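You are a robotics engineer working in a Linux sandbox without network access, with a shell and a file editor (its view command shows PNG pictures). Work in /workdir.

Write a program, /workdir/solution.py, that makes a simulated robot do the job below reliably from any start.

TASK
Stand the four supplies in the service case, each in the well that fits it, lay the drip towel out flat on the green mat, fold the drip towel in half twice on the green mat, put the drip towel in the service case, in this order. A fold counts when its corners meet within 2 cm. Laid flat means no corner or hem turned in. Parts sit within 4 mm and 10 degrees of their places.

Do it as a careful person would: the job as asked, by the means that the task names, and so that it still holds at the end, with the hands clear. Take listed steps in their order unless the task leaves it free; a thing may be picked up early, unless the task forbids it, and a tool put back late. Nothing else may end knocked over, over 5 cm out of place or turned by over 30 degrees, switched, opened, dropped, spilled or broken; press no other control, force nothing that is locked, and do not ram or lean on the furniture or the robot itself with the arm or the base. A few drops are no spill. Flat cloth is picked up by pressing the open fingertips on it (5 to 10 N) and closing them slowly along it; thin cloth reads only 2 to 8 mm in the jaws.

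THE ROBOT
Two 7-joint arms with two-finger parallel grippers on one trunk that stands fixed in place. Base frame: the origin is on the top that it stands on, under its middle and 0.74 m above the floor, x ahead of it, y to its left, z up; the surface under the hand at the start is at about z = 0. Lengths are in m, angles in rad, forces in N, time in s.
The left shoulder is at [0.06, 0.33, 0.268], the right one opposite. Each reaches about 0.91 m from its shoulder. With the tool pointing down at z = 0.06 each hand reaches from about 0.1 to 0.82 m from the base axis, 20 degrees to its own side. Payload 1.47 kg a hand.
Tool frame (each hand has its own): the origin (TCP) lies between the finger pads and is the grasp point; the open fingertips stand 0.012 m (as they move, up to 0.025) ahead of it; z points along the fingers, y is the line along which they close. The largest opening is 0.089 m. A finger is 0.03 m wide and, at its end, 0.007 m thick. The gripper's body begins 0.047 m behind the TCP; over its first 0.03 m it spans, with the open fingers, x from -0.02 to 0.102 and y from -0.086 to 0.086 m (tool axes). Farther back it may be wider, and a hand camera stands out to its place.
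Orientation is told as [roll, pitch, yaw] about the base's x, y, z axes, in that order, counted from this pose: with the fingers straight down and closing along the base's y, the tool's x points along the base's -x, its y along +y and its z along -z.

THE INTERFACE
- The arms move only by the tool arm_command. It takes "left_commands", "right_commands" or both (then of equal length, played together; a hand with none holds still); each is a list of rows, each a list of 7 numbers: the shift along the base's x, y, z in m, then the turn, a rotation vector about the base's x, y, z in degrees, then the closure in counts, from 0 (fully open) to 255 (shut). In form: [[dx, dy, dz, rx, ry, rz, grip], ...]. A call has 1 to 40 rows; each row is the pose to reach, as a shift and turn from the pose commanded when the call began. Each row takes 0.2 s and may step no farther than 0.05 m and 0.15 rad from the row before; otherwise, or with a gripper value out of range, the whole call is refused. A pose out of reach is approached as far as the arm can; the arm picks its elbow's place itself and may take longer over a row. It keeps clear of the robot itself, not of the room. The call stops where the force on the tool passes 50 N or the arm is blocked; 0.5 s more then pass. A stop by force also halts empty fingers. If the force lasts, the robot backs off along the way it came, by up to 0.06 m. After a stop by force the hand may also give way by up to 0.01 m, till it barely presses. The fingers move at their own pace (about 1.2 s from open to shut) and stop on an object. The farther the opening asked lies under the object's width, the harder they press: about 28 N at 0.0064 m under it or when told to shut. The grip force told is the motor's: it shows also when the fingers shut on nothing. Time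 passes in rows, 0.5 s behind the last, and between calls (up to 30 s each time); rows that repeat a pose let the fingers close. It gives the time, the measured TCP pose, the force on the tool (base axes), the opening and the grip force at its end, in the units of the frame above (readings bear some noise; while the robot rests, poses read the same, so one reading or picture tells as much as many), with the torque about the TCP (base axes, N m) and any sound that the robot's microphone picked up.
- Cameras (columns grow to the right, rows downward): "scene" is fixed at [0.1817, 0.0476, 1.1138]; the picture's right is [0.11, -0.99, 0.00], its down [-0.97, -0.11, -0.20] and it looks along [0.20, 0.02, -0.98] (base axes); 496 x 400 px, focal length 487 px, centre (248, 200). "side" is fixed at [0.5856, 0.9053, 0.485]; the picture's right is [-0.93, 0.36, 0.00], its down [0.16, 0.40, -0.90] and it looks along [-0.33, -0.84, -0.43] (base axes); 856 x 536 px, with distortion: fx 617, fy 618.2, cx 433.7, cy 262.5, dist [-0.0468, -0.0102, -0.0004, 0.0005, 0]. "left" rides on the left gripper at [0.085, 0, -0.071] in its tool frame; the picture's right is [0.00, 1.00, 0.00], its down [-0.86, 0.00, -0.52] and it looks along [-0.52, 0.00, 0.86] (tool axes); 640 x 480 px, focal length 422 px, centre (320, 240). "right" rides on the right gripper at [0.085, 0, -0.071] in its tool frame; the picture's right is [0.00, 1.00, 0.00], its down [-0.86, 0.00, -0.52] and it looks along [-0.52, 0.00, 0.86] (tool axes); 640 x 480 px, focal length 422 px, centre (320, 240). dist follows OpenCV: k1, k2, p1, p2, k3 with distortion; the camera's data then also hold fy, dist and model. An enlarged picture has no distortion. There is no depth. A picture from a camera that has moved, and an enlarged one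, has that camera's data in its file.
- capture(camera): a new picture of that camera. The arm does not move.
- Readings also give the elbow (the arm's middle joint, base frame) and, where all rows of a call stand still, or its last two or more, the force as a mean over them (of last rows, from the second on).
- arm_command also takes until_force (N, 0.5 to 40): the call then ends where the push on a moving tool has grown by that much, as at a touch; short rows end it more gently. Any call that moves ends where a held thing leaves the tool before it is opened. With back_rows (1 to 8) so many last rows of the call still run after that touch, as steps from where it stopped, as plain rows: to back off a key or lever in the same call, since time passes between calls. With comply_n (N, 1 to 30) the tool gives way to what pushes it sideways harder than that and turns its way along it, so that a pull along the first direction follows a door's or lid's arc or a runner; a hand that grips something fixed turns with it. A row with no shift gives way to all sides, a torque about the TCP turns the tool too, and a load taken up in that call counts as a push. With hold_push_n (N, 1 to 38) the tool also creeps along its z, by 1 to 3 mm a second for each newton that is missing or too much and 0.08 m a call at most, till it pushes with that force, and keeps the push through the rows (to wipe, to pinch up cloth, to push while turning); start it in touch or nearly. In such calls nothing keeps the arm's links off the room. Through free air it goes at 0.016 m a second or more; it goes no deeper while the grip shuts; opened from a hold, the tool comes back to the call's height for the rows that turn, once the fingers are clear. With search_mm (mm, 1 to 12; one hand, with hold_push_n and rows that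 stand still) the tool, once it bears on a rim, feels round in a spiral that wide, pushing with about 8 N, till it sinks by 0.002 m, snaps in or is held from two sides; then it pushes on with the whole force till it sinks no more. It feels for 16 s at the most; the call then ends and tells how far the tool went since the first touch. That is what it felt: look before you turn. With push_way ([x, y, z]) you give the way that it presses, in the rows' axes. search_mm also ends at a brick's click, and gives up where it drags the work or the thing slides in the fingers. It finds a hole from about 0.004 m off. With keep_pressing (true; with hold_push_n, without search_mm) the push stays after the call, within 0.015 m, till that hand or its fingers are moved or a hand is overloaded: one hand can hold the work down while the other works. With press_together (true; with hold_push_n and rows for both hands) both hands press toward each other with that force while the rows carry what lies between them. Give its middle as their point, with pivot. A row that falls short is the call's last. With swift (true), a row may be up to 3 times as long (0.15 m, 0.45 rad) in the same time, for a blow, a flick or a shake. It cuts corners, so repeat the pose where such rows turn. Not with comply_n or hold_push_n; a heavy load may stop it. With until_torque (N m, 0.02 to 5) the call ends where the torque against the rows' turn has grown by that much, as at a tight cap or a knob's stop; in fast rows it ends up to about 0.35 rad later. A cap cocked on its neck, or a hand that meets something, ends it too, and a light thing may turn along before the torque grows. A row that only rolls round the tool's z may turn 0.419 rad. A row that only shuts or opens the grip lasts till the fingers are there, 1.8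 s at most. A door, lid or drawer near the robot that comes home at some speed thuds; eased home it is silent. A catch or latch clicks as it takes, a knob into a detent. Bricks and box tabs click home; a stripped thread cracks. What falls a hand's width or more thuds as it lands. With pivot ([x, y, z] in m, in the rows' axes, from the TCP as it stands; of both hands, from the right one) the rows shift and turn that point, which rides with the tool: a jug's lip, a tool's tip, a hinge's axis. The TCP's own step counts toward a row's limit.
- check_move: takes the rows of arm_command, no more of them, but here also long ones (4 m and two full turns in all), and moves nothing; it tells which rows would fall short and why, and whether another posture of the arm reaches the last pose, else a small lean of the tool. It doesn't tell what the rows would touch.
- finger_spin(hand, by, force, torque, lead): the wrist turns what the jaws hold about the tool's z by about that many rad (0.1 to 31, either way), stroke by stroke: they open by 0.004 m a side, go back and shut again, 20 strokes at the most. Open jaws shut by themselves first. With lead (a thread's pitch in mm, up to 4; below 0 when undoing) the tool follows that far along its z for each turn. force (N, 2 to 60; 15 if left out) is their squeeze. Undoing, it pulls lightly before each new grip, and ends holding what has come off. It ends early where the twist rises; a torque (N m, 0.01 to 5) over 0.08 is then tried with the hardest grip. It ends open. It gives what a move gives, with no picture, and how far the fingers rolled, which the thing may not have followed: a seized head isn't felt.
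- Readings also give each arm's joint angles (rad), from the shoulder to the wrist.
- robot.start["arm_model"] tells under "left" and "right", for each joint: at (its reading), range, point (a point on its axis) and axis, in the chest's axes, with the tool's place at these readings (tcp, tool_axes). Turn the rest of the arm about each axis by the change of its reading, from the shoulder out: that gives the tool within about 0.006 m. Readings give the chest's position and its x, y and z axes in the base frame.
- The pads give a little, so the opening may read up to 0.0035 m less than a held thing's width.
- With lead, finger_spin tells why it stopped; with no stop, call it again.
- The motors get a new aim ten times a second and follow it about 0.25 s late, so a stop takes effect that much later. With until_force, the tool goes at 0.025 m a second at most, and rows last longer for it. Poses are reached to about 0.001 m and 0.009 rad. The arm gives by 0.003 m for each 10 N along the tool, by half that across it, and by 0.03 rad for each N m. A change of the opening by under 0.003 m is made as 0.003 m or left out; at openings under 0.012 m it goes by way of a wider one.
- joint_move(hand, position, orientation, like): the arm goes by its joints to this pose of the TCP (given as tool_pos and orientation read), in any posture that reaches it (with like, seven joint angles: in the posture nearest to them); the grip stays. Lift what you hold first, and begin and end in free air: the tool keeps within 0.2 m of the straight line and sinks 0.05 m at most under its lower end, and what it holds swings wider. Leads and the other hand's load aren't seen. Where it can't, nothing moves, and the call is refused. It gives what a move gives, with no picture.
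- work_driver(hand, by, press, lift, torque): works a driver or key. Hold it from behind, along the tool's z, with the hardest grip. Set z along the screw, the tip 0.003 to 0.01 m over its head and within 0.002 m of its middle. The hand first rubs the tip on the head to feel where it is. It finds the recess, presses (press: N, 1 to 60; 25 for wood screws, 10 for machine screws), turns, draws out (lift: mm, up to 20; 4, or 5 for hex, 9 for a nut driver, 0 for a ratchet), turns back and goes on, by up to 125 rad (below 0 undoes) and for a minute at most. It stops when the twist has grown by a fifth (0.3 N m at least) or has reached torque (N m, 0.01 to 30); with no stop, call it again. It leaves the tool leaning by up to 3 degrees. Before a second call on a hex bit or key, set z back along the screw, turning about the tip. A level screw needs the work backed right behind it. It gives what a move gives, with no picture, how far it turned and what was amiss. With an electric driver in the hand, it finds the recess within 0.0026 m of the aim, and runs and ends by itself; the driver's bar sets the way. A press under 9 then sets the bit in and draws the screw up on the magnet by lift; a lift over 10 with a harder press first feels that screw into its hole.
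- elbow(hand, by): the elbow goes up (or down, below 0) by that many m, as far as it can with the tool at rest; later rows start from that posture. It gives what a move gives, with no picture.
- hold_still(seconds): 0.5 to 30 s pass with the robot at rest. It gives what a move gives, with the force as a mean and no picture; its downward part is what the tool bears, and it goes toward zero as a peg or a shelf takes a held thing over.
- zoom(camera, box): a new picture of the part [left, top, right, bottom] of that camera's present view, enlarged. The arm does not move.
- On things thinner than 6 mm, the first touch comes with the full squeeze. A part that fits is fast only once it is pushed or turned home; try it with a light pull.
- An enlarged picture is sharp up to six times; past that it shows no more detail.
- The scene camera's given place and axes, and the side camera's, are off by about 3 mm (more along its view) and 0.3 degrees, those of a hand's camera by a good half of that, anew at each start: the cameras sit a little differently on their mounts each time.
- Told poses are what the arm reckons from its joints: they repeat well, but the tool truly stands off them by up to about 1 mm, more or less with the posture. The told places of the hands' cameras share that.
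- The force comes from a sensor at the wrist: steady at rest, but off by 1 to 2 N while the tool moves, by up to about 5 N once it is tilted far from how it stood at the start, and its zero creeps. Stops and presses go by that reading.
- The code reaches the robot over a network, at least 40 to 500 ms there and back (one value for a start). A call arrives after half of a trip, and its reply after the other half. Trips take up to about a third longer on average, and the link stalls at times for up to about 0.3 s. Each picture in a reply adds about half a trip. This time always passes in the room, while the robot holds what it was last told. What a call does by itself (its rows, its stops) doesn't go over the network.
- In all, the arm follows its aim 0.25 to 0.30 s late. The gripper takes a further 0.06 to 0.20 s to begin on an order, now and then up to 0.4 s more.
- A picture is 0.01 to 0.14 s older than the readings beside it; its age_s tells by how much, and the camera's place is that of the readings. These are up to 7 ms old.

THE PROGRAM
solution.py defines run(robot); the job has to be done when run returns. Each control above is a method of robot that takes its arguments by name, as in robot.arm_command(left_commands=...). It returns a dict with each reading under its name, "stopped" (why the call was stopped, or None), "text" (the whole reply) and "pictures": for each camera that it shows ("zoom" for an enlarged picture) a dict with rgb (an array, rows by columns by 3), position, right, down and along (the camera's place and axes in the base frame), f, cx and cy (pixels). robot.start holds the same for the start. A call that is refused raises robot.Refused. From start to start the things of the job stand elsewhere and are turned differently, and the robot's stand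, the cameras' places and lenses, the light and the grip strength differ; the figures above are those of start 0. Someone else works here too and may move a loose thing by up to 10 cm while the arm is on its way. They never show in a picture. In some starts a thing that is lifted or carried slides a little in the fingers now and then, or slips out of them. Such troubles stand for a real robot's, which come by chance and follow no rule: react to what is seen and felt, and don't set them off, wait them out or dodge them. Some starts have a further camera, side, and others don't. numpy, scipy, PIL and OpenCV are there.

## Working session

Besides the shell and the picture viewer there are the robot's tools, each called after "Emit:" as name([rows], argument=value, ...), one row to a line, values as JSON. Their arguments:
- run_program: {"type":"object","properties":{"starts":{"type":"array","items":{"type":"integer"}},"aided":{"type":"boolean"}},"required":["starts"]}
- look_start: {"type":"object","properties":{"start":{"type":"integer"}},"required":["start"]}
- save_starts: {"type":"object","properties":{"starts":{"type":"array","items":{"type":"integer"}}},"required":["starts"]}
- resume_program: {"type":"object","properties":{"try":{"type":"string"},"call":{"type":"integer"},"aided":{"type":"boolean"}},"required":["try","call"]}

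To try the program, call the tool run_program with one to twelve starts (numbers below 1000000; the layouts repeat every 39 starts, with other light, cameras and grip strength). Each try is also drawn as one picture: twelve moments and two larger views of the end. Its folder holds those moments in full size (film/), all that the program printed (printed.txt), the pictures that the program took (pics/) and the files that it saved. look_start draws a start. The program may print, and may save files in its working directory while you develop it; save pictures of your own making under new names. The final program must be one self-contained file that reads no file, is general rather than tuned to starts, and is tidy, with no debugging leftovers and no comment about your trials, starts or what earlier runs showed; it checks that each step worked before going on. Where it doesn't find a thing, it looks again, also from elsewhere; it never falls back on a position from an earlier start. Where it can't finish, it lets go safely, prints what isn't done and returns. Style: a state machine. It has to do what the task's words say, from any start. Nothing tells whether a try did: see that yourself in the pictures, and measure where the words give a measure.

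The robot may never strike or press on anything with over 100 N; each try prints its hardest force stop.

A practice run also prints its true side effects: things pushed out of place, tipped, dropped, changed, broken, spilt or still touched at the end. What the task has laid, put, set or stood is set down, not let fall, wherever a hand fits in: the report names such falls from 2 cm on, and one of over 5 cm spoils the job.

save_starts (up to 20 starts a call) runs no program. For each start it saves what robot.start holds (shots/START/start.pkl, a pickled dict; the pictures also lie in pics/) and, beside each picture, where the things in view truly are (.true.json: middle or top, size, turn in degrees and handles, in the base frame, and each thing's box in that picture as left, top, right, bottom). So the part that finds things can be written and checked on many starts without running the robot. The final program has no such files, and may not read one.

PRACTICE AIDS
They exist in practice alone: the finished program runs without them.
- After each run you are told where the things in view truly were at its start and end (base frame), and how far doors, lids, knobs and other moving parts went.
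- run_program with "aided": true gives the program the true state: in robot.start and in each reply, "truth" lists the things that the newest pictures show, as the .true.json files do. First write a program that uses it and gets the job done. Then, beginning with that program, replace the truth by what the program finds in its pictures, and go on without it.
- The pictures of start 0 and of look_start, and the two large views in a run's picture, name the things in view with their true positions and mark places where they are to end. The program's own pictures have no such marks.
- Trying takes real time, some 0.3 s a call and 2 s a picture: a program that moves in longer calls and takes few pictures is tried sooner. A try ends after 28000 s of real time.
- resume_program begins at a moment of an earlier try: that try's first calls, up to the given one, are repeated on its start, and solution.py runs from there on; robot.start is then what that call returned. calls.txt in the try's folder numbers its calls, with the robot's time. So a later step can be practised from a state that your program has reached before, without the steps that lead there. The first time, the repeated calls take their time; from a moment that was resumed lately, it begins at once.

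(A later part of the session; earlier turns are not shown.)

```bash
cd /workdir; cat src/g_towel.py
```

```text
# ---------------------------------------------------------------- the towel's shape

TOWEL = 0.313                     # side of the towel
STRIP_SIZE = vec(0.159, 0.316)    # the towel folded once, and twice
FOLDED_SIZE = vec(0.16, 0.16)
SCRAP_TRAY = vec(0.095, 0.103)    # a tray of the towel's colour
CORNER_BERTH = 0.058              # pinches keep this far from the corners, which would stay creased
NARROWEST_HOLD = 0.112            # least distance between the two hands
WIDEST_HOLD = 0.215
WIDEST_SWING = np.radians(125)    # turned farther, the arms would cross
FLIP_GAIN = 0.2                   # a towel laid on its other face comes to lie smoother
HEM_LINE = 3.5                    # a hem lying on the towel is this much sharper than the weave
HEM_INSET = 0.013
HEM_OPENING = 0.044


class Pinch(NamedTuple):
    """Where to take the cloth, the line along which the fingers close, and their opening."""
    point: np.ndarray
    way: np.ndarray
    opening: float
    splay: float = 0.0            # extra lean of the wrist away from the other hand
    rake: float = 0.0             # more of that, only while the cloth is taken
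    slack: float = 0.003          # the hand then comes this much nearer, as taut cloth pulls out of the grip

    def yaws(self):
        return [heading(self.way) + sense * np.pi / 2 for sense in (1, -1)]


class Hold(NamedTuple):
    """Pinches for both hands, and how they swing round to lay the towel, perhaps on its other face."""
    cost: float
    pinches: tuple
    swing: float
    flips: bool
    one_hem: bool


class Shape:
    """The towel as it lies, with places along its rim and how unlike a bare hem each is."""
    STRIDE = 4

    def __init__(self, outline, relief):
        self.outline, self.relief = outline, relief
        points, stride = outline.points, self.STRIDE
        self.points = ndimage.uniform_filter1d(points, 4 * stride + 1, axis=0, mode="wrap")[::stride]
        chords = np.roll(points, -2 * stride, 0) - np.roll(points, 2 * stride, 0)
        self.inward = np.array([perp(unit(chord)) for chord in chords[::stride]])
        heights = relief(self.points[:, None] + vec(0.008, 0.015, 0.025, 0.035, 0.045)[:, None] * self.inward[:, None])
        excess = np.clip(heights - 0.0032, 0, 0.012) / 0.004
        self.thickness = ndimage.uniform_filter1d(excess @ vec(0.3, 0.3, 0.2, 0.15, 0.05), 3, mode="wrap")
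        corners = np.reshape(outline.tips(), (-1, 2))
        berth = np.linalg.norm(self.points[:, None] - corners, axis=2).min(1, initial=TOWEL)
        bend = np.abs(outline.bends(0.016))[::stride]
        self.costs = (self.thickness + np.clip((CORNER_BERTH - berth) / 0.012, 0, None) ** 2
                      + 4 * np.clip(bend - 0.2, 0, None) ** 2)

    def pinch(self, index):
        return Pinch(self.points[index] + HEM_INSET * self.inward[index], self.inward[index], HEM_OPENING)

    def single_pinches(self):
        """Pinches on the rim that lie apart, the best first."""
        chosen = []
        for index in np.argsort(self.costs):
            if all(norm(self.points[index] - self.points[other]) > 0.04 for other in chosen):
                chosen.append(index)
                yield self.pinch(index)

    def holds(self, facing):
        """Unlike pairs of pinches by which to hang the towel and lay it toward `facing`, the best first."""
        count, found, chosen = len(self.points), [], []
        sites = np.flatnonzero(self.costs < 2.5)
        for i, j in itertools.permutations(sites, 2):
            span, steps = norm(self.points[j] - self.points[i]), (j - i) % count
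            if not (NARROWEST_HOLD < span < WIDEST_HOLD and steps < count / 2):
                continue
            between = np.arange(i, i + steps) % count
            inward = perp(unit(self.points[j] - self.points[i]))
            bow = np.abs((self.points[between] - self.points[i]) @ inward).max()
            cost = self.costs[i] + self.costs[j] + self.thickness[between].mean() + 10 * max(0, 0.195 - span)
            cost += np.clip((bow - 0.012) / 0.015, 0, 1.5)
            for flips in (False, True):
                swing = wrap(facing - heading(inward) + flips * np.pi)
                if abs(swing) < WIDEST_SWING:
                    found.append((cost + 0.15 * swing ** 2 - FLIP_GAIN * flips, i, j, swing, flips, bow < 0.02))
        for cost, i, j, swing, flips, one_hem in sorted(found):
            key = np.r_[self.points[i], self.points[j], flips]
            if all(np.abs(key - other).max() > 0.028 for other in chosen):
                chosen.append(key)
                yield Hold(cost, (self.pinch(i), self.pinch(j)), swing, flips, one_hem)

    def middle_pinch(self, across, sense, inset, opening):
        """A pinch midway along one of the two sides that run along `across`.

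        What the side lacks of the towel's length is taken to lie in its bumps.
        """
        centre, outward = self.outline.box.centre, sense * perp(across)
        a, b = ((self.outline.points - centre) @ np.array([across, outward]).T).T
        side = np.median(b[(b > 0) & (np.abs(a) < 0.025)])
        band = np.abs(b - side + 0.028) < 0.014
        low, high = np.median(a[band & (a < 0)]), np.median(a[band & (a > 0)])
        line = centre + np.linspace(low + 0.008, high - 0.008, 60)[:, None] * across + (side - 0.028) * outward
        heights = self.relief(line)
        bumps = np.clip(heights - np.median(heights) - 0.001, 0, 0.012).reshape(2, -1) ** 2
        share = (bumps[1].sum() - bumps[0].sum()) / (bumps.sum() + 2e-5)
        lack = TOWEL - (high - low)
        middle = (low + high) / 2 + (share * lack / 2 if 0 < lack < 0.04 else 0.0)
        dbg('middle', round(high - low, 4), round(share, 2))
        return Pinch(centre + middle * across + (side - inset) * outward, across, opening)


# ---------------------------------------------------------------- handling the towel

PINCH_FORCE = 7.0
HOVER = 0.13
TOUCH = 0.031                     # tool height at which half-open fingertips are just off the table
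DOUBLE_LOOP = (0.0031, 0.0075)    # a loop of doubled cloth reads this in the jaws; a bunch reads more
LIFTED = 0.075
LAID = 0.046                      # tool height at which held cloth is let go
NEAREST_LAY = 0.24                # least x at which the hands lay cloth down
PAST_EDGE = 0.27                  # this far ahead of the mat's middle, cloth hangs clear of the table
TRAIL = 0.07                      # towed cloth turns like a trailer of this length
STRETCH = 0.012                   # each hand moves this far out as the open towel lands, to draw it smooth
OVER_WALL = 0.088                 # tool height at which towed cloth crosses the case's wall


class Stage(NamedTuple):
    """A waypoint of held cloth: the hold's middle, the share of its swing done, the wrists' lean, the hands' spread."""
    middle: np.ndarray
    height: float
    share: float = 1.0
    lean: np.ndarray = vec(0, 0)
    stretch: float = 0.0


def tips(point, height, yaw, lean):
    """The tool pose whose fingertips are over the point."""
    return tool(at(point + 0.02 * lean, height), yaw, lean)


def pinning(pose, way, openings):
    """The pose, and the poses that keep the rear fingertip in its place while the other one opens along `way`."""
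    sense = np.sign(pose.R[:2, 1] @ way)
    return [pose] + [pose.shifted(pose.R @ vec(0, sense * (opening - openings[0]) / 2,
                                               finger_reach(openings[0]) - finger_reach(opening))) for opening in openings]


def hoist(middle, target, top, lean=vec(0, 0)):
    """Stages that lift the cloth and swing it round on the way to hang over `target`."""
    return [Stage(middle, 0.19, 0.0)] + [
        Stage(middle + share * (target - middle), min(top, 0.19 + 0.45 * share), share, share * lean)
        for share in np.linspace(0.2, 1, 5)]


def draw_down(start, end, depth, height=LAID, lead=0.0, stretch=0.0):
    """Stages that draw cloth hanging `depth` deep from over `start` down to `end`; the wrists lead by an angle."""
    way = unit(end - start)
    return [Stage(start + 0.65 * (end - start), height + 0.2 * depth, 1, min(max(lead, 0), 0.6) * way),
            Stage(start + 0.93 * (end - start), height + 0.01, 1, lead * way), Stage(end, height, 1, lead * way, stretch)]


def tow(start, outward, tray, way):
    """Stages that tow cloth round a bend and over a wall into the tray; each share is the cloth's turn in rad.

    If the way leads toward the supplies, the wrist leans back from them at the end.
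    """
    back = 0.35 * min(0.0, way @ perp(along(tray.angle)))
    gate, end = tray.centre - 0.16 * way, tray.centre + 0.068 * way
    pull = 0.45 * norm(gate - start)
    bend = BPoly(np.array([start, start + pull * outward, gate - pull * way, gate])[:, None], (0, 1))
    points = np.vstack([bend(np.linspace(0, 1, 25)[1:]), np.linspace(gate, end, 16)[1:]])
    stages, tail = [], start - TRAIL * outward
    for point in points:
        tail = point - TRAIL * unit(point - tail)
        height = np.interp(norm(point - end), (0, 0.04, 0.13, 0.22, 0.3), (0.04, 0.05, OVER_WALL, OVER_WALL, 0.065))
        lean = np.interp(norm(point - end), (0.03, 0.15), (back, 0)) * way
        stages.append(Stage(point, height, wrap(heading(point - tail) - heading(outward)), lean))
    return stages[2::3]


class TowelWork:
    """Looks at the towel and handles it."""

    def __init__(self, body):
        self.body = body
        self.mat = None
        self.scrap_tray = None

    def watch(self, centre):
        """The hands step aside and look at the table round `centre`."""
        body = self.body
        for hand in sorted(HANDS, key=lambda h: -SIDE[h] * (body.pose(h).p[1] - centre[1])):
            side = SIDE[hand]
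            eyes = [vec(0.4, centre[1] + side * out, 0.5) for out in (0.18, 0.28, 0.38, 0.48, 0.1)]
            body.go_to(hand, [camera_pose(eye, at(centre, 0) + vec(0, side * 0.03, 0), vec(0, -side))
                              for eye in eyes])
        if min(body.opening(hand) for hand in HANDS) < 0.085:
            body.grip(HANDS, 0)
        return body.pictures(HANDS)

    def step_aside(self, hand):
        side, place = SIDE[hand], vec(0.42, SIDE[hand] * 0.52, 0.36)
        if norm(self.body.pose(hand).p - place) > 0.01:
            self.body.go_to(hand, [tool(place, side * yaw, vec(-0.3, side * 0.3)) for yaw in (1.6, 2.4)])

    def align_cameras(self, overview):
        """Looks at the mat from several sides with each hand, to learn just how the cameras sit."""
        body = self.body
        centre = find_mat([overview]).centre
        body.keep_near(centre)
        looks = {hand: [view] for hand, view in zip(HANDS, self.watch(centre))}
        for hand, side in SIDE.items():
            self.step_aside(OTHER[hand])
            for eye, aim, tops in (((0.06, 0.03, 0.44), (0.0, -0.03), ((0, 1), (0.5, 1), (1, 0.5))),
                                   ((0.07, 0.0, 0.31), (0.07, 0.0), ((1, 0), (1, 0.4), (-1, 0)))):
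                mirror = vec(1, side, 1)
                body.go_to(hand, [camera_pose(at(centre, 0) + mirror * eye, at(centre + mirror[:2] * aim, 0),
                                              mirror[:2] * top) for top in tops])
                looks[hand].append(body.picture(hand))
        body.mounts, self.mat = calibrate(looks, find_mat([looks[hand][0] for hand in HANDS]))

    def outline(self, views):
        patch, seen = colour_map(views, yellow, 0.003)
        cells = map_points(0)[..., :2]
        patch &= self.mat.local(cells)[..., 0] < self.mat.size[0] / 2 + 0.035
        patch = ndimage.binary_fill_holes(patch)
        score, tray = find_box(patch, SCRAP_TRAY)
        if score > 0.68 and self.mat.beyond(tray.centre) > 0.03:
            self.scrap_tray = tray
            self.body.obstacles["scrap tray"] = tray.wall_balls(0.025)
        if self.scrap_tray:
            patch &= self.scrap_tray.beyond(cells) > 0.01
        patch = patch.astype(np.uint8)
        core = largest_blob(cv2.morphologyEx(patch, cv2.MORPH_OPEN, disc(0.01)))
        if core.sum() * MAP_CELL ** 2 < 0.012:
            raise Setback("the towel is not in view")
        blob = largest_blob(patch & cv2.dilate(core, disc(0.022)))
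        dbg('survey', views)
        return Outline(blob), seen[cv2.dilate(blob, disc(0.005)) > 0].all()

    def find_towel(self, centre):
        for _ in range(3):
            views = self.watch(centre)
            outline, whole = self.outline(views)
            if whole:
                break
            centre = outline.centre
        return Shape(outline, Relief(views, self.mat, outline.points))

    def lane(self):
        """How far left of the mat's middle to lay the open towel: clear of the case, and where both hands reach."""
        half = self.mat.size[1] / 2
        room = min(half, self.mat.local(self.body.obstacles["case"][:, :2])[:, 1].min() - 0.015)
        spare = max(0.0, (room + half - TOWEL) / 2 - 0.02)
        return np.clip(-self.mat.centre[1], (room - half) / 2 - spare, (room - half) / 2 + spare)

    def carry_paths(self, pinches, stages, swing, eases=(0.5, 1.0)):
        """For each hand, the ways to come down on its pinch, carry it through the stages, and leave."""
        middle = np.mean([pinch.point for pinch in pinches.values()], axis=0)
        choices = {hand: [] for hand in pinches}
        for hand, pinch in pinches.items():
            span, elbow_room = norm(pinch.point - middle), self.body.arms[hand].elbow_room
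            splay = pinch.splay + (np.clip(6 * (0.1 - span), 0, 0.26) if span else 0.0)
            narrow = splay > 0.1
            for ease, yaw in itertools.product(eases, pinch.yaws()):
                lean = (splay + pinch.rake) * unit(pinch.point - middle) + (not narrow) * ease * elbow_room(pinch.point)
                most = 0.28 + pinch.splay + pinch.rake
                lean = np.clip(lean @ perp(pinch.way), -most, most) * perp(pinch.way)
                path = [tips(pinch.point, z, yaw, lean) for z in (HOVER, TOUCH + 0.015 * norm(lean), LIFTED)]
                for stage in stages:
                    out = along(heading(pinch.point - middle) + stage.share * swing)
                    point = stage.middle + max(span - pinch.slack + stage.stretch, 0) * out
                    room = ease * elbow_room(point)
                    room = 2 * (room @ perp(out)) * perp(out) if narrow else room
                    lean = stage.lean + (splay + (1 - stage.share) * pinch.rake) * out + room
                    path.append(tips(point, stage.height, yaw + stage.share * swing, lean))
                back = path[-1].shifted(-0.035 * path[-1].R[:, 2])
                choices[hand].append(path + [back, back.at_height(HOVER)])
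        return choices

    def lay_stages(self, middle, depth, end, slant=0.0, lean=0.59, **landing):
        """Stages that hang the towel past the table's edge and draw it in, till the hold is at `end`.

        Its hem thus slides up over the edge, and no corner lands on its tip and tucks under.
        """
        end = max(end[0], NEAREST_LAY - self.mat.centre[0]), end[1]
        far = self.mat.place(PAST_EDGE, end[1] + np.tan(slant) * (PAST_EDGE - end[0]))
        top, lean = depth + 0.045, -lean * along(self.mat.angle)
        return (hoist(middle, far, top, lean) + [Stage(far, top - 0.075, 1, lean)]
                + draw_down(far, self.mat.place(*end), depth, **landing))

    def plan_lay(self, pinches, swing, depth, end, slant=0.0, **landing):
        stages = self.lay_stages((pinches[0].point + pinches[1].point) / 2, depth, end, slant, **landing)
        leftward = perp(along(self.mat.angle - swing))
        pinches = dict(zip(HANDS, sorted(pinches, key=lambda pinch: -pinch.point @ leftward)))
        return self.body.plan(self.carry_paths(pinches, stages, wrap(swing + slant))), pinches

    def touch_down(self, paths):
        """Lowers the hands to the cloth, the last part by feel."""
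        if self.body.move({hand: [path[0].raised(0.022)] for hand, path in paths.items()}, 0.025):
            raise Setback("a hand met something on its way to the towel")
        self.body.move(paths, 0.005, until_force=8.0)

    def pinch_up(self, plan, pinches):
        """Presses the fingertips on the cloth, closes them, and lifts it a little."""
        body, grip = self.body, closure(max(pinch.opening for pinch in pinches.values()))
        body.grips.update(dict.fromkeys(pinches, grip))
        self.touch_down(plan.leg(1, 2, pinches))
        body.grip(pinches, *[grip] * 4, SHUT, SHUT, hold_push_n=PINCH_FORCE)
        body.haul(plan.leg(2, 3, pinches), 0.025)
        dbg('pinched', list(pinches))
        self.check_hold(pinches)

    def check_hold(self, hands):
        if min(self.body.opening(hand) for hand in hands) < 0.0007:
            raise Setback("the towel is not in the fingers")

    def bring(self, plan):
        """Takes the pinched cloth through the air and draws it down."""
        self.body.haul(plan.leg(2, -6))
        dbg('hung', list(plan.paths))
        self.body.haul(plan.leg(-6, -2), 0.03)

    def let_go(self, plan):
        dbg('letgo', list(plan.paths))
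        self.body.grip(plan.paths, closure(0.03))
        self.body.run(plan.leg(-2, None), 0.025, tolerance=0.04)

    def turn_out(self):
        """Strokes out the hem that the hands have just laid; in each, one finger pins the cloth and the other sweeps."""
        body, way = self.body, along(self.mat.angle)
        left, right = (body.pose(hand).p[:2] for hand in HANDS)
        choices = {}
        for hand in HANDS:
            out = SIDE[hand] * unit(left - right)
            pin = (left + right) / 2 + np.clip(norm(left - right) / 2, 0.09, 0.1) * out + 0.042 * way
            ease = np.clip(body.arms[hand].elbow_room(pin) @ out, -0.28, 0.28)
            choices[hand] = [[tips(pin - run * way, z, yaw, lean * out + tilt * way) for run, z in
                              ((0, HOVER), (0, TOUCH + 0.002 + 0.015 * abs(lean)), (0.044, 0.02), (0.044, HOVER))]
                             for lean, tilt in ((ease, 0.0), (ease, 0.12), (ease / 2 + 0.1, 0.12))
                             for yaw in Pinch(pin, way, 0).yaws()]
        plan = body.plan(choices, bias=0.4)
        dbg('turn out', plan.cost)
        if plan is NO_PLAN:
            return
        body.enter(plan)
        body.grips.update(dict.fromkeys(HANDS, closure(0.008)))
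        self.touch_down(plan.leg(1, 2))
        dbg('pinned')
        openings = [0.008] * 4 + list(np.linspace(0.008, FULL_OPENING, 11)) + [FULL_OPENING]
        rows = {hand: pinning(body.pose(hand), -way, openings) for hand in HANDS}
        body.command(rows, [closure(opening) for opening in openings], hold_push_n=2.5)
        dbg('swept')
        body.move({hand: [body.pose(hand).at_height(HOVER)] for hand in HANDS}, 0.03)

    def carry(self, plan, pinches):
        self.body.enter(plan)
        self.pinch_up(plan, pinches)
        self.bring(plan)
        self.let_go(plan)

    def draw_out(self, shape):
        """Hangs the towel from one hand and draws it onto the mat, so that a corner trails behind."""
        for pinch, hand in itertools.product(itertools.islice(shape.single_pinches(), 5), HANDS[::-1]):
            if SIDE[hand] * pinch.point[1] < -0.2:
                continue
            self.step_aside(OTHER[hand])
            paths = []
            for slant, left in ((0.42, -0.08), (0.2, -0.02), (-0.42, 0.05), (0.2, -0.1)):
                stages = self.lay_stages(pinch.point, 0.35, (-0.13, self.lane() + left), slant, 0.75)
                swing = wrap(self.mat.angle + slant - heading(pinch.way))
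                paths += self.carry_paths({hand: pinch}, stages, swing)[hand]
            plan = self.body.plan({hand: paths}, bias=0.25)
            if plan is not NO_PLAN:
                dbg('act draw', [pinch])
                return self.carry(plan, {hand: pinch})
        raise Setback("neither hand reaches the towel")

    def spread(self, shape, worst):
        """Hangs the towel from both hands and lays it on the mat; returns the hold, if one is good enough."""
        lane = self.lane()
        for hold in itertools.islice(shape.holds(self.mat.angle), 10):
            if hold.cost > worst:
                break
            middle = (hold.pinches[0].point + hold.pinches[1].point) / 2
            aside = 0.6 * (middle - shape.outline.centre) @ perp(along(self.mat.angle - hold.swing))
            ends = ([((-0.115, lane + np.clip(aside, -0.04, 0.04)), 0.0)] if hold.one_hem
                    else [((-0.11, lane - 0.06), 0.35), ((-0.1, lane + 0.01), 0.0)])
            splays = (0.0, 0.2) if norm(middle - hold.pinches[0].point) > 0.075 else (0.0,)
            plan, pinches = handiest(
                self.plan_lay([pinch._replace(splay=splay) for pinch in hold.pinches], hold.swing, TOWEL, *end,
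                              stretch=STRETCH) for splay in splays for end in ends)
            dbg('spread plan', round(hold.cost, 2), 'FT'[int(hold.one_hem)] + 'nf'[hold.flips], round(np.degrees(hold.swing)), round(plan.cost, 1))
            if plan is not NO_PLAN:
                dbg('act spread', pinches.values())
                self.carry(plan, pinches)
                if hold.one_hem and hold.flips:
                    self.turn_out()
                return hold
        return None

    def fold_once(self, shape):
        """Lifts the flat towel by its middle line and lays it doubled, the fold toward the robot.

        Far to the right it is laid nearer and a little turned, so that both hands reach it for the next fold.
        """
        angle, lane = shape.outline.box.angle, self.lane()
        remote = max(0.0, -0.12 - self.mat.place(0.0, lane)[1])
        pinches = [shape.middle_pinch(along(angle), sense, 0.022, 0.034) for sense in (1, -1)]
        plan, pinches = handiest(
            self.plan_lay(pinches, self.mat.angle - angle, TOWEL / 2, (-0.06 - 0.35 * remote, lane + 0.13 * remote + left),
                          -1.6 * remote, height=0.035) for left in (0.0, -0.02, 0.02))
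        dbg('act fold', pinches.values())
        self.carry(plan, pinches)

    def fold_again(self, shape):
        """Lifts the doubled towel by its middle line and lays it down in four layers.

        The hand on the first fold raises a ridge in both layers; the other hand closes on that ridge.
        The wrists lead as it is laid, since a sharp bend at the fingers would shift the layers.
        """
        body, angle = self.body, shape.outline.box.angle
        near = shape.middle_pinch(perp(along(angle)), 1, 0.012, 0.034)._replace(slack=-0.002)
        far = shape.middle_pinch(perp(along(angle)), -1, 0.028, 0.05)._replace(slack=-0.002, rake=0.17)

        def lays(lead):
            for left, sense in itertools.product((0.0, 0.06, -0.06, 0.03, 0.09), (1, -1)):
                yield self.plan_lay([near, far], self.mat.angle - angle + sense * np.pi / 2, TOWEL / 2, (0.035, left),
                                    height=0.04, lead=lead)

        plan, pinches = handiest((handiest(lays(lead), 5.5) for lead in (0.7, 0.5)), 10.0)
        dbg('act fold2', pinches.values())
        first, second = sorted(HANDS, key=lambda hand: pinches[hand].point[0])
        body.enter(plan)
        self.pinch_up(plan, {first: pinches[first]})
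        if not self.holds_all_layers(first):
            body.run(plan.leg(1, 2, [first]), 0.025)
            self.pinch_up(plan, {first: pinches[first]})
        for lift, opening, press in ((0.0, 0.05, {}), (0.025, 0.05, {}), (0.0, 0.044, {"hold_push_n": 4.0})):
            if lift:
                body.haul({first: [body.pose(first).raised(lift)]}, 0.025)
            body.grip([second], closure(opening))
            body.haul(plan.leg(1, 2, [second]), 0.025)
            dbg('ridge', [second])
            body.grip([second], *[closure(opening)] * 3 * len(press), SHUT, **press)
            dbg('pinched', [second])
            if self.holds_all_layers(second):
                break
        if not all(self.holds_all_layers(hand) for hand in HANDS):
            raise Setback("the fingers did not catch both layers cleanly")
        self.bring(plan)
        self.let_go(plan)

    def holds_all_layers(self, hand):
        return DOUBLE_LOOP[0] < self.body.opening(hand) < DOUBLE_LOOP[1]

    def stow(self, shape, tray, inset):
        """Takes the folded towel by its last fold and tows it in over a wall of the compartment."""
        body, inward = self.body, along(shape.outline.box.angle)
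        pinch = Pinch(shape.middle_pinch(perp(inward), 1, inset, 0.0).point, inward, inset + 0.014)
        ways = sorted((along(tray.angle + quarter * np.pi / 2) for quarter in (0, 2, -1)),
                      key=lambda way: -way @ along(self.mat.angle + 1.8))
        self.step_aside("right")
        aside, tilt = at(-inward * pinch.opening / 2, 0), turn(-0.1 * at(perp(inward), 0))
        paths = [[Pose(pose.p + aside, tilt @ pose.R) for pose in path[:2]] + path[2:] for way in ways[:2] for path in
                 self.carry_paths({"left": pinch}, tow(pinch.point, -inward, tray, way), 1.0, (0, 0.5, 1))["left"]]
        walls = body.obstacles.pop("case")
        plan = body.plan({"left": paths}, bias=0.3)
        body.obstacles["case"] = walls
        dbg('act stow', [pinch])
        body.enter(plan)
        body.grips["left"] = closure(pinch.opening)
        self.touch_down(plan.leg(1, 2))
        self.scoop(pinch)
        dbg('pinched', ['left'])
        if self.holds_all_layers("left"):
            body.haul(plan.leg(2, 3), 0.025)
        if not self.holds_all_layers("left"):
            raise Setback("the fingers did not catch all layers cleanly")
        body.haul(plan.leg(3, -2), 0.03)
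        self.let_go(plan)

    def scoop(self, pinch):
        """Closes the left hand on a folded edge; it follows its fingers, so the one on the cloth pins all layers."""
        body = self.body
        openings = [pinch.opening] * 4 + list(np.linspace(pinch.opening, 0.014, 7)) + [0.0] * 3
        rows = [body.pose("left").shifted(at(pinch.way * (pinch.opening - opening) / 2, 0)) for opening in openings]
        body.command({"left": rows[:1] + rows}, [closure(opening) for opening in openings], hold_push_n=6.0)

    def lies_in(self, tray):
        """Looks down on the compartment, and tells if the towel lies folded within its walls."""
        aim = at(tray.centre, 0)
        self.body.go_to("left", [camera_pose(aim + vec(ahead, 0, 0.42), aim, vec(x, y))
                                 for ahead in (0.03, 0.09) for y in (-1, 1) for x in (0, -0.5, 0.5)])
        self.body.grip(["left"], 0)
        view = self.body.picture("left")
        outline, whole = self.outline([view])
        dbg('lies in', whole, tray.beyond(outline.points).max(), outline.box.size, outline.area / TOWEL ** 2, sharpest_line(view, outline))
        return (whole and tray.beyond(outline.points).max() < 0.007 and outline.fills(FOLDED_SIZE, 0.012, 0.014, 0.025)
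                and sharpest_line(view, outline) < HEM_LINE)
```

```bash
cd /workdir; cat src/h_job.py; cat dev/exp22.py; cat dev/harness.py
```

```text
# ---------------------------------------------------------------- the job

SCOOP_INSETS = (0.026, 0.028, 0.023)      # how far from its edge the folded towel is pinned, attempt by attempt


class State(enum.Enum):
    ORIENT = enum.auto()
    SURVEY = enum.auto()
    STAND = enum.auto()
    INSPECT = enum.auto()
    FLATTEN = enum.auto()
    FOLD_ONCE = enum.auto()
    FOLD_AGAIN = enum.auto()
    STOW = enum.auto()
    CONFIRM = enum.auto()
    DONE = enum.auto()


class Job:
    """The state machine. Each state does one step, or checks the last one, and names the next state."""

    def __init__(self, robot):
        self.body = Body(robot)
        self.supplies = SupplyWork(self.body)
        self.towel = TowelWork(self.body)
        self.visits = collections.Counter()
        self.setbacks = 0
        self.towel_place = None
        self.shape = None
        self.folds = None         # how often the flat towel is known to be folded; None till it lies flat
        self.tries = 0            # attempts at the next step since the towel came to lie as it does
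        self.draws = 0            # one-handed draws since the towel was last spread with both hands

    def states(self):
        """For each state: its step, where to go on after a setback, and how often it may be entered."""
        return {State.ORIENT: (self.orient, State.ORIENT, 3),
                State.SURVEY: (self.survey, State.SURVEY, 18),
                State.STAND: (self.stand, State.SURVEY, 14),
                State.INSPECT: (self.inspect, State.INSPECT, 70),
                State.FLATTEN: (self.flatten, State.INSPECT, 40),
                State.FOLD_ONCE: (self.fold_once, State.INSPECT, 9),
                State.FOLD_AGAIN: (self.fold_again, State.INSPECT, 7),
                State.STOW: (self.stow, State.INSPECT, 9),
                State.CONFIRM: (self.confirm, State.INSPECT, 8)}

    def run(self):
        state, reason = State.ORIENT, "no attempt was good enough"
        while state is not State.DONE:
            step, fallback, limit = self.states()[state]
            self.visits[state] += 1
            dbg('state', state.name, self)
            if self.visits[state] > limit:
                self.let_go()
                print(f"Not done: {'; '.join(self.left_to_do())}. Last setback: {reason}.")
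                return
            try:
                state = step()
            except Setback as setback:
                dbg('SETBACK', setback)
                self.setbacks, state, reason = self.setbacks + 1, fallback, str(setback)
                self.let_go()
        print("Done: the supplies stand in their wells and the folded towel lies in the case.")

    def left_to_do(self):
        towel_steps = ["lay the towel flat", "fold it once", "fold it again", "put it in the case"]
        return ([f"stand the {supply.name} in its well" for supply in self.supplies.waiting()]
                + towel_steps[0 if self.folds is None else self.folds + 1:])

    def let_go(self):
        """Sets down whatever cloth the hands hold, opens them and lifts them clear."""
        body = self.body
        holding = [hand for hand in HANDS if body.grips[hand] == SHUT and 0.0007 < body.opening(hand) < 0.008]
        with contextlib.suppress(Setback):
            if holding:
                middle = np.mean([body.pose(hand).p for hand in holding], axis=0)
                shift = at(self.towel.mat.place(0.0, -0.03) - middle[:2], 0) * (middle[2] > LIFTED + 0.01)
                over = {hand: body.pose(hand).shifted(shift) for hand in holding}
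                body.move({hand: [pose, pose.at_height(min(pose.p[2], LAID))] for hand, pose in over.items()}, 0.03)
        for hand in HANDS:
            with contextlib.suppress(Setback):
                if body.pose(hand).p[2] < HOVER or body.grips[hand] == SHUT:
                    body.grip([hand], closure(max(body.opening(hand) + RELEASE_ROOM, 0.025)))
                    body.move({hand: [body.pose(hand).at_height(max(body.pose(hand).p[2], HOVER + 0.04))]}, 0.02)

    def orient(self):
        """Finds the mat and learns how the hand cameras sit."""
        if self.visits[State.ORIENT] > 1:
            for hand in HANDS:
                self.towel.step_aside(hand)
        self.towel.align_cameras(View(self.body.robot.capture(camera="scene")["pictures"]["scene"]))
        self.towel_place = self.towel.mat.place(0.0, -0.25)
        return State.SURVEY

    def survey(self):
        """Finds the case and the supplies, and so checks the one that was last stood in its well."""
        self.towel.step_aside("right")
        self.supplies.survey(self.towel.mat, max(0, self.setbacks - 1))
        if self.supplies.waiting():
            return State.STAND
        self.body.obstacles.update(self.supplies.obstacles())
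        return State.INSPECT

    def stand(self):
        seen = [supply for supply in self.supplies.waiting() if supply.name in self.supplies.things]
        if not seen:
            raise Setback("a supply is not in view")
        self.supplies.stand(seen[self.setbacks % len(seen)])
        return State.SURVEY

    def inspect(self):
        """Looks at the towel, and so checks the last thing done to it."""
        towel = self.towel
        place, self.towel_place = self.towel_place, towel.mat.place(0.0, 0.25 * (self.visits[State.INSPECT] % 3 - 1))
        self.shape = towel.find_towel(place)
        self.towel_place, outline = towel.mat.place(0.0, -0.03), self.shape.outline
        dbg('inspected', self)
        on_mat = towel.mat.beyond(outline.points).max() < 0.008
        if on_mat and outline.area > 0.967 * TOWEL ** 2 and outline.fills(vec(TOWEL, TOWEL), 0.006, 0.014, 0.0165):
            folds = 0
        elif on_mat and self.folds in (0, 1) and outline.fills(STRIP_SIZE, 0.006, 0.008, 0.019):
            folds = 1
        elif on_mat and self.folds in (1, 2) and outline.fills(FOLDED_SIZE, 0.008, (0.008, 0.011), 0.015):
            folds = 2
        else:
            folds = None
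        self.tries = self.tries + 1 if folds == self.folds else 0
        self.folds = folds if self.tries < 3 else None
        return {None: State.FLATTEN, 0: State.FOLD_ONCE, 1: State.FOLD_AGAIN, 2: State.STOW}[self.folds]

    def flatten(self):
        """Spreads the towel by a hem if one shows well enough; otherwise draws it out to bring one up."""
        worst = 3.4 + 0.9 * self.draws + 10 * max(0, self.shape.outline.area / TOWEL ** 2 - 0.6)
        if self.visits[State.FLATTEN] > 1 and self.towel.spread(self.shape, worst):
            self.draws = 0
        else:
            self.draws += 1
            self.towel.draw_out(self.shape)
        return State.INSPECT

    def fold_once(self):
        self.towel.fold_once(self.shape)
        return State.INSPECT

    def fold_again(self):
        self.towel.fold_again(self.shape)
        return State.INSPECT

    def stow(self):
        self.supplies.survey(self.towel.mat, 0)
        self.body.obstacles.update(self.supplies.obstacles())
        inset = SCOOP_INSETS[(self.visits[State.STOW] - 1) % len(SCOOP_INSETS)]
        self.towel.stow(self.shape, self.supplies.compartment(), inset)
        return State.CONFIRM

    def confirm(self):
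        """Checks that the towel lies folded inside the case."""
        self.supplies.survey(self.towel.mat, self.visits[State.CONFIRM] - 1)
        self.body.obstacles.update(self.supplies.obstacles())
        tray = self.supplies.compartment()
        self.folds, self.towel_place = None, tray.centre - vec(0, 0.15)
        dbg('confirmed', self)
        return State.DONE if self.towel.lies_in(tray) else State.INSPECT


def run(robot):
    Job(robot).run()

def experiment(spy,S):
    LAST['S']=S%39; LAST['cams']=spy.start['pictures']; log('cams',list(LAST['cams']))
    job=Job(spy); w=job.towel; old=w.bring; b=job.body
    def bring(plan):
        if SPY.tag not in('foldagain',): return old(plan)
        mid=lambda:np.mean([b.pose(h).p for h in plan.paths],0)
        side_zoom('za',mid()-0.02*UP,0.1); corners('  st a')
        b.haul(plan.leg(2,-6)); dbg('hung',list(plan.paths)); side_zoom('zb',mid()-0.09*UP,0.13); corners('  st b')
        b.haul(plan.leg(-6,-2),0.03); side_zoom('zc',at(mid(),0.02)+vec(0.04,0,0),0.11); corners('  st c')
    w.bring=bring
    oldsurvey=job.supplies.survey
    def survey(*a): oldsurvey(*a); sup_truth(job)
    job.supplies.survey=survey
    oldstates=job.states
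    def states():
        d=oldstates()
        if time.time()-spy.t0>2300: d[State.FLATTEN]=(None,None,0)
        return d
    job.states=states
    job.run()

# ================= dev harness
import re, os, json, time, traceback, pickle
np.set_printoptions(precision=3,suppress=True,linewidth=200)
def log(*a):
    with open('log.txt','a') as f: print(*a,file=f)
def jd(o): return o.tolist() if hasattr(o,'tolist') else str(o)
class Spy:
    def __init__(s,robot):
        s.r=robot; s.start=robot.start; s.Refused=robot.Refused; s.n=0; s.k=0; s.truth=robot.start.get('truth'); s.last=robot.start; s.tag='pic'; s.t0=time.time()
    def __getattr__(s,name):
        f=getattr(s.r,name)
        def call(**kw):
            s.k+=1
            try: r=f(**kw)
            except s.Refused as e:
                log(f'  #{s.k} {name} REFUSED',str(e)[:300]); raise
            if r.get('truth') is not None and r.get('pictures'): s.truth=r['truth']
            if 'left_tool_pos' in r:
                s.last=r
                hs=[h for h in HANDS if h+'_commands' in kw or kw.get('hand')==h] or HANDS
                extra=[l[:160] for l in r['text'].split('\n') if l and not l.startswith(('left_','right_','chest','time','stopped','left joints','right joints'))]
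                opt={k:v for k,v in kw.items() if k not in('left_commands','right_commands','hand','position','orientation','like')}
                nr=len(kw.get(hs[0]+'_commands',[]))
                dq=f" dq={np.abs(np.array(kw['like'])-r[hs[0]+'_joint angles']).max():.2f}" if 'like' in kw else ''
                log(f"  #{s.k} [{r['time_s']:.1f}/{time.time()-s.t0:.0f}] {name[:5]}{nr or ''} {opt or ''}{dq}",*[f"| {h[0]} {np.array(r[h+'_tool_pos'])} {np.round(r[h+'_orientation'],2)} F={np.round(r[h+'_wrist_force'],1)} w={r[h+'_width']} g={r[h+'_grip_force']} q={np.round(r[h+'_joint angles'],1)}" for h in hs],('STOP '+r['stopped'][:120]) if r['stopped'] else '',extra or '')
            for c,pic in (r.get('pictures') or {}).items():
                s.n+=1; nm=f'x{s.n:03d}_{s.tag}_{kw.get("camera",c)[0]}'+('z' if c=='zoom' else '')
                cv2.imwrite(nm+'.png',pic['rgb'][...,::-1])
                json.dump({k:v for k,v in pic.items() if k!='rgb'}|{'truth':r.get('truth'),'read':{k:v for k,v in s.last.items() if k.startswith(('left_','right_','time'))}},open(nm+'.json','w'),default=jd)
                log(f'  #{s.k} {nm}')
            return r
        return call
    def T(s,name):
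        c=[t for t in (s.truth or []) if t['name']==name]
        return c[0] if c else None
    def snap(s,tag,cam):
        old=s.tag; s.tag=tag
        try: s.capture(camera=cam)
        except Exception as e: pass
        s.tag=old
SPY=None; SNAPS={}
LAST={'n':0}; HOOKS={}
def dbg(tag,*a):
    if tag=='survey': LAST['survey']=a[0]; return
    if tag in HOOKS: return HOOKS[tag](*a)
    a=[(f"<{x.pose.p} y{heading(x.pose.R[:,0]):.2f} s{x.score:.2f}>" if x.pose else '<none>') if isinstance(x,Thing) else x for x in a]
    if tag.startswith('act'):
        LAST['n']+=1; log(tag,[np.round(p.point,3).tolist() for p in a[0]])
        try: draw_outline(LAST['survey'],LAST['w'].outline(LAST['survey'])[0],f"o{LAST['n']:02d}{tag[4:]}.png",a[0],LAST['w'].mat)
        except Exception as e: log('draw failed',e)
        return
    if tag in('letgo','hung') : log(tag,[SPY.last[h+'_width'] for h in a[0]])
    else: log(tag,*a)
    for cam in SNAPS.get(tag,()):
        for c in (a[0] if cam=='hands' else [cam]): SPY.snap(tag.replace(' ',''),c)
def draw_outline(survey,o,name,pinches=(),mat=None):
    P=map_points(0.003); acc=np.zeros(MAP_SHAPE+(3,),np.float32); w=np.zeros(MAP_SHAPE,np.float32)
    for v in survey:
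        k=v.sees(P); acc+=v.sample(v.rgb,P)*k[...,None]; w+=k
    im=np.ascontiguousarray((acc/np.maximum(w,1)[...,None]).astype(np.uint8)[...,::-1])
    px=lambda p:tuple(int(round(x)) for x in ((np.array(p)[:2]-MAP_CORNER)/MAP_CELL)[::-1])
    if o is not None:
        for p in o.points[::2]: cv2.circle(im,px(p),0,(0,0,0),1)
        for c in o.tips(): cv2.circle(im,px(c),3,(255,255,255),1)
    for p in pinches or ():
        cv2.line(im,px(p.point-0.022*p.way),px(p.point+0.022*p.way),(0,0,255),3)
    t=SPY.T('drip towel') if SPY else None
    for c in (t or {}).get('own_corners',[]): cv2.circle(im,px(c),4,(255,0,0),2)
    cy=px(vec(0,(mat.centre[1] if mat else 0)-0.1))[0]
    im=im[60:450,max(cy-270,0):cy+250][::-1,::-1].copy()
    if t: cv2.putText(im,f"{t.get('lies_open')}",(5,380),0,0.8,(0,0,255),2)
    cv2.imwrite(name,im)
def run(robot):
    global SPY
    SPY=Spy(robot); S=int(re.search(r'start(\d+)',os.getcwd()).group(1))
    if 'arm_model' not in SPY.start:
        st=robot.hold_still(seconds=0.5); st['arm_model']=pickle.load(open(f'/workdir/shots/{S}/start.pkl','rb'))['arm_model']; SPY.start=st
    try: experiment(SPY,S)
    except Exception: log(traceback.format_exc())
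    log('END')

def corners(tag):
    t=SPY.T('drip towel')
    if not t: return log(tag,'none')
    C=np.array(t['own_corners']); log(tag,t['lies_open'],'top',t['top_z'],'z',[int(round(z*1000)) for z in C[:,2]],'d',[int(round(1000*norm((C[i]-C[j])[:2]))) for i,j in ((0,1),(1,2),(2,3),(3,0),(0,2),(1,3))],(C[:,:2]*1000).astype(int).tolist())
    return t
def true0(S,name):
    import glob
    return [t for f in sorted(glob.glob(f'/workdir/shots/{S%39}/pics/000_*.true.json'))[::-1] for t in json.load(open(f))['things'] if t['name']==name]
def true_case(S):
    t=[t for t in true0(S,'service case') if 'centre' in t][0]
    return Square(np.array(t['centre'][:2]),np.radians(t['yaw']),vec(.204,.256))
def true_tray(S):
    c=true_case(S)
    return Square(c.place(0,0.024),c.angle,vec(.196,.199))

def next_variant(S):
    import fcntl
    with open('/workdir/dev/variants.json','r+') as f:
        fcntl.flock(f,fcntl.LOCK_EX); d=json.load(f); k=str(S) if str(S) in d else 'any'
        v=d[k].pop(0) if len(d[k])>1 else d[k][0]
        f.seek(0); f.truncate(); json.dump(d,f)
    return v
def side_zoom(tag,point,r=0.11):
    cams=LAST.get('cams') or pickle.load(open(f"/workdir/shots/{LAST['S']}/start.pkl",'rb'))['pictures']
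    c='side' if 'side' in cams else 'scene'; v=View(cams[c]); u=v.project(point); k=v.focal*r/norm(point-v.eye); H,W=v.rgb.shape[:2]
    old=SPY.tag; SPY.tag=tag
    try: SPY.zoom(camera=c,box=[int(max(0,u[0]-k*1.3)),int(max(0,u[1]-k)),int(min(W,u[0]+k*1.3)),int(min(H,u[1]+k))])
    except Exception as e: log('zoom failed',e)
    SPY.tag=old
def restore(spy,S,run):
    """Body and TowelWork as they were in an earlier run."""
    b=Body(spy); w=TowelWork(b); LAST['w']=w; LAST['S']=S; b.obstacles['case']=true_case(S).wall_balls(0.03)
    txt=open(f'/workdir/runs/{run}_start{S}/log.txt').read()
    x=np.array([float(t) for t in re.search(r'calib \[([^\]]*)\]',txt).group(1).split()])
    b.mounts=dict(zip(HANDS,x[5:].reshape(2,6))); w.mat=Square(x[:2],x[2],x[3:5])
    return b,w

def spread_of(t):
    C=np.array(t['own_corners'])[:,:2]; d=sorted(norm(C[i]-C[j]) for i in range(4) for j in range(i)); return d
def on_state(name,job):
    SPY.tag={'ORIENT':'cal','SURVEY':'survey','STAND':'stand','INSPECT':'watch' if job.folds is None else 'fold'}.get(name,name.lower().replace('_',''))
    LAST['w']=job.towel; LAST['job']=job; log('STATE',name)
def on_inspected(job):
    t=corners('towel'); o=job.shape.outline; log('area %.3f'%(o.area/TOWEL**2),o.box.size,'off %.3f'%job.towel.mat.beyond(o.points).max())
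    if t and t['lies_open']<0.6:
        log('uv',(o.box.local(np.array(t['own_corners'])[:,:2])*1000).round().astype(int).tolist())
def sup_truth(job):
    c=SPY.T('service case')
    if not c or 'centre' not in c: return log('no case truth')
    sq=Square(np.array(c['centre'][:2]),np.radians(c['yaw']),CASE_SIZE); C=upright(at(sq.place(*-CASE_MIDDLE),0),sq.angle); out=[]
    for s in SUPPLIES:
        t=SPY.T(s.name)
        out.append(f"{s.name.split()[-1]} "+(f"{1000*norm(s.well(C).p[:2]-t['centre'][:2]):.1f}/{1000*t['foot_top_z'][0]:.0f}/{t['tilt']}" if t else '?'))
    log('SUPPLIES',*out,'case',c['centre'][:2],c['yaw'])
    return Square(sq.place(0,0.024),sq.angle,COMPARTMENT_SIZE)
def on_confirmed(job):
    t=corners('stowed'); tray=sup_truth(job)
    if t and tray: log('in tray',(tray.local(np.array(t['own_corners'])[:,:2])*1000).round().astype(int).tolist(),(tray.local(np.array(t['corners'])[:,:2])*1000).round().astype(int).tolist())
HOOKS.update(state=on_state,inspected=on_inspected,confirmed=on_confirmed)
```

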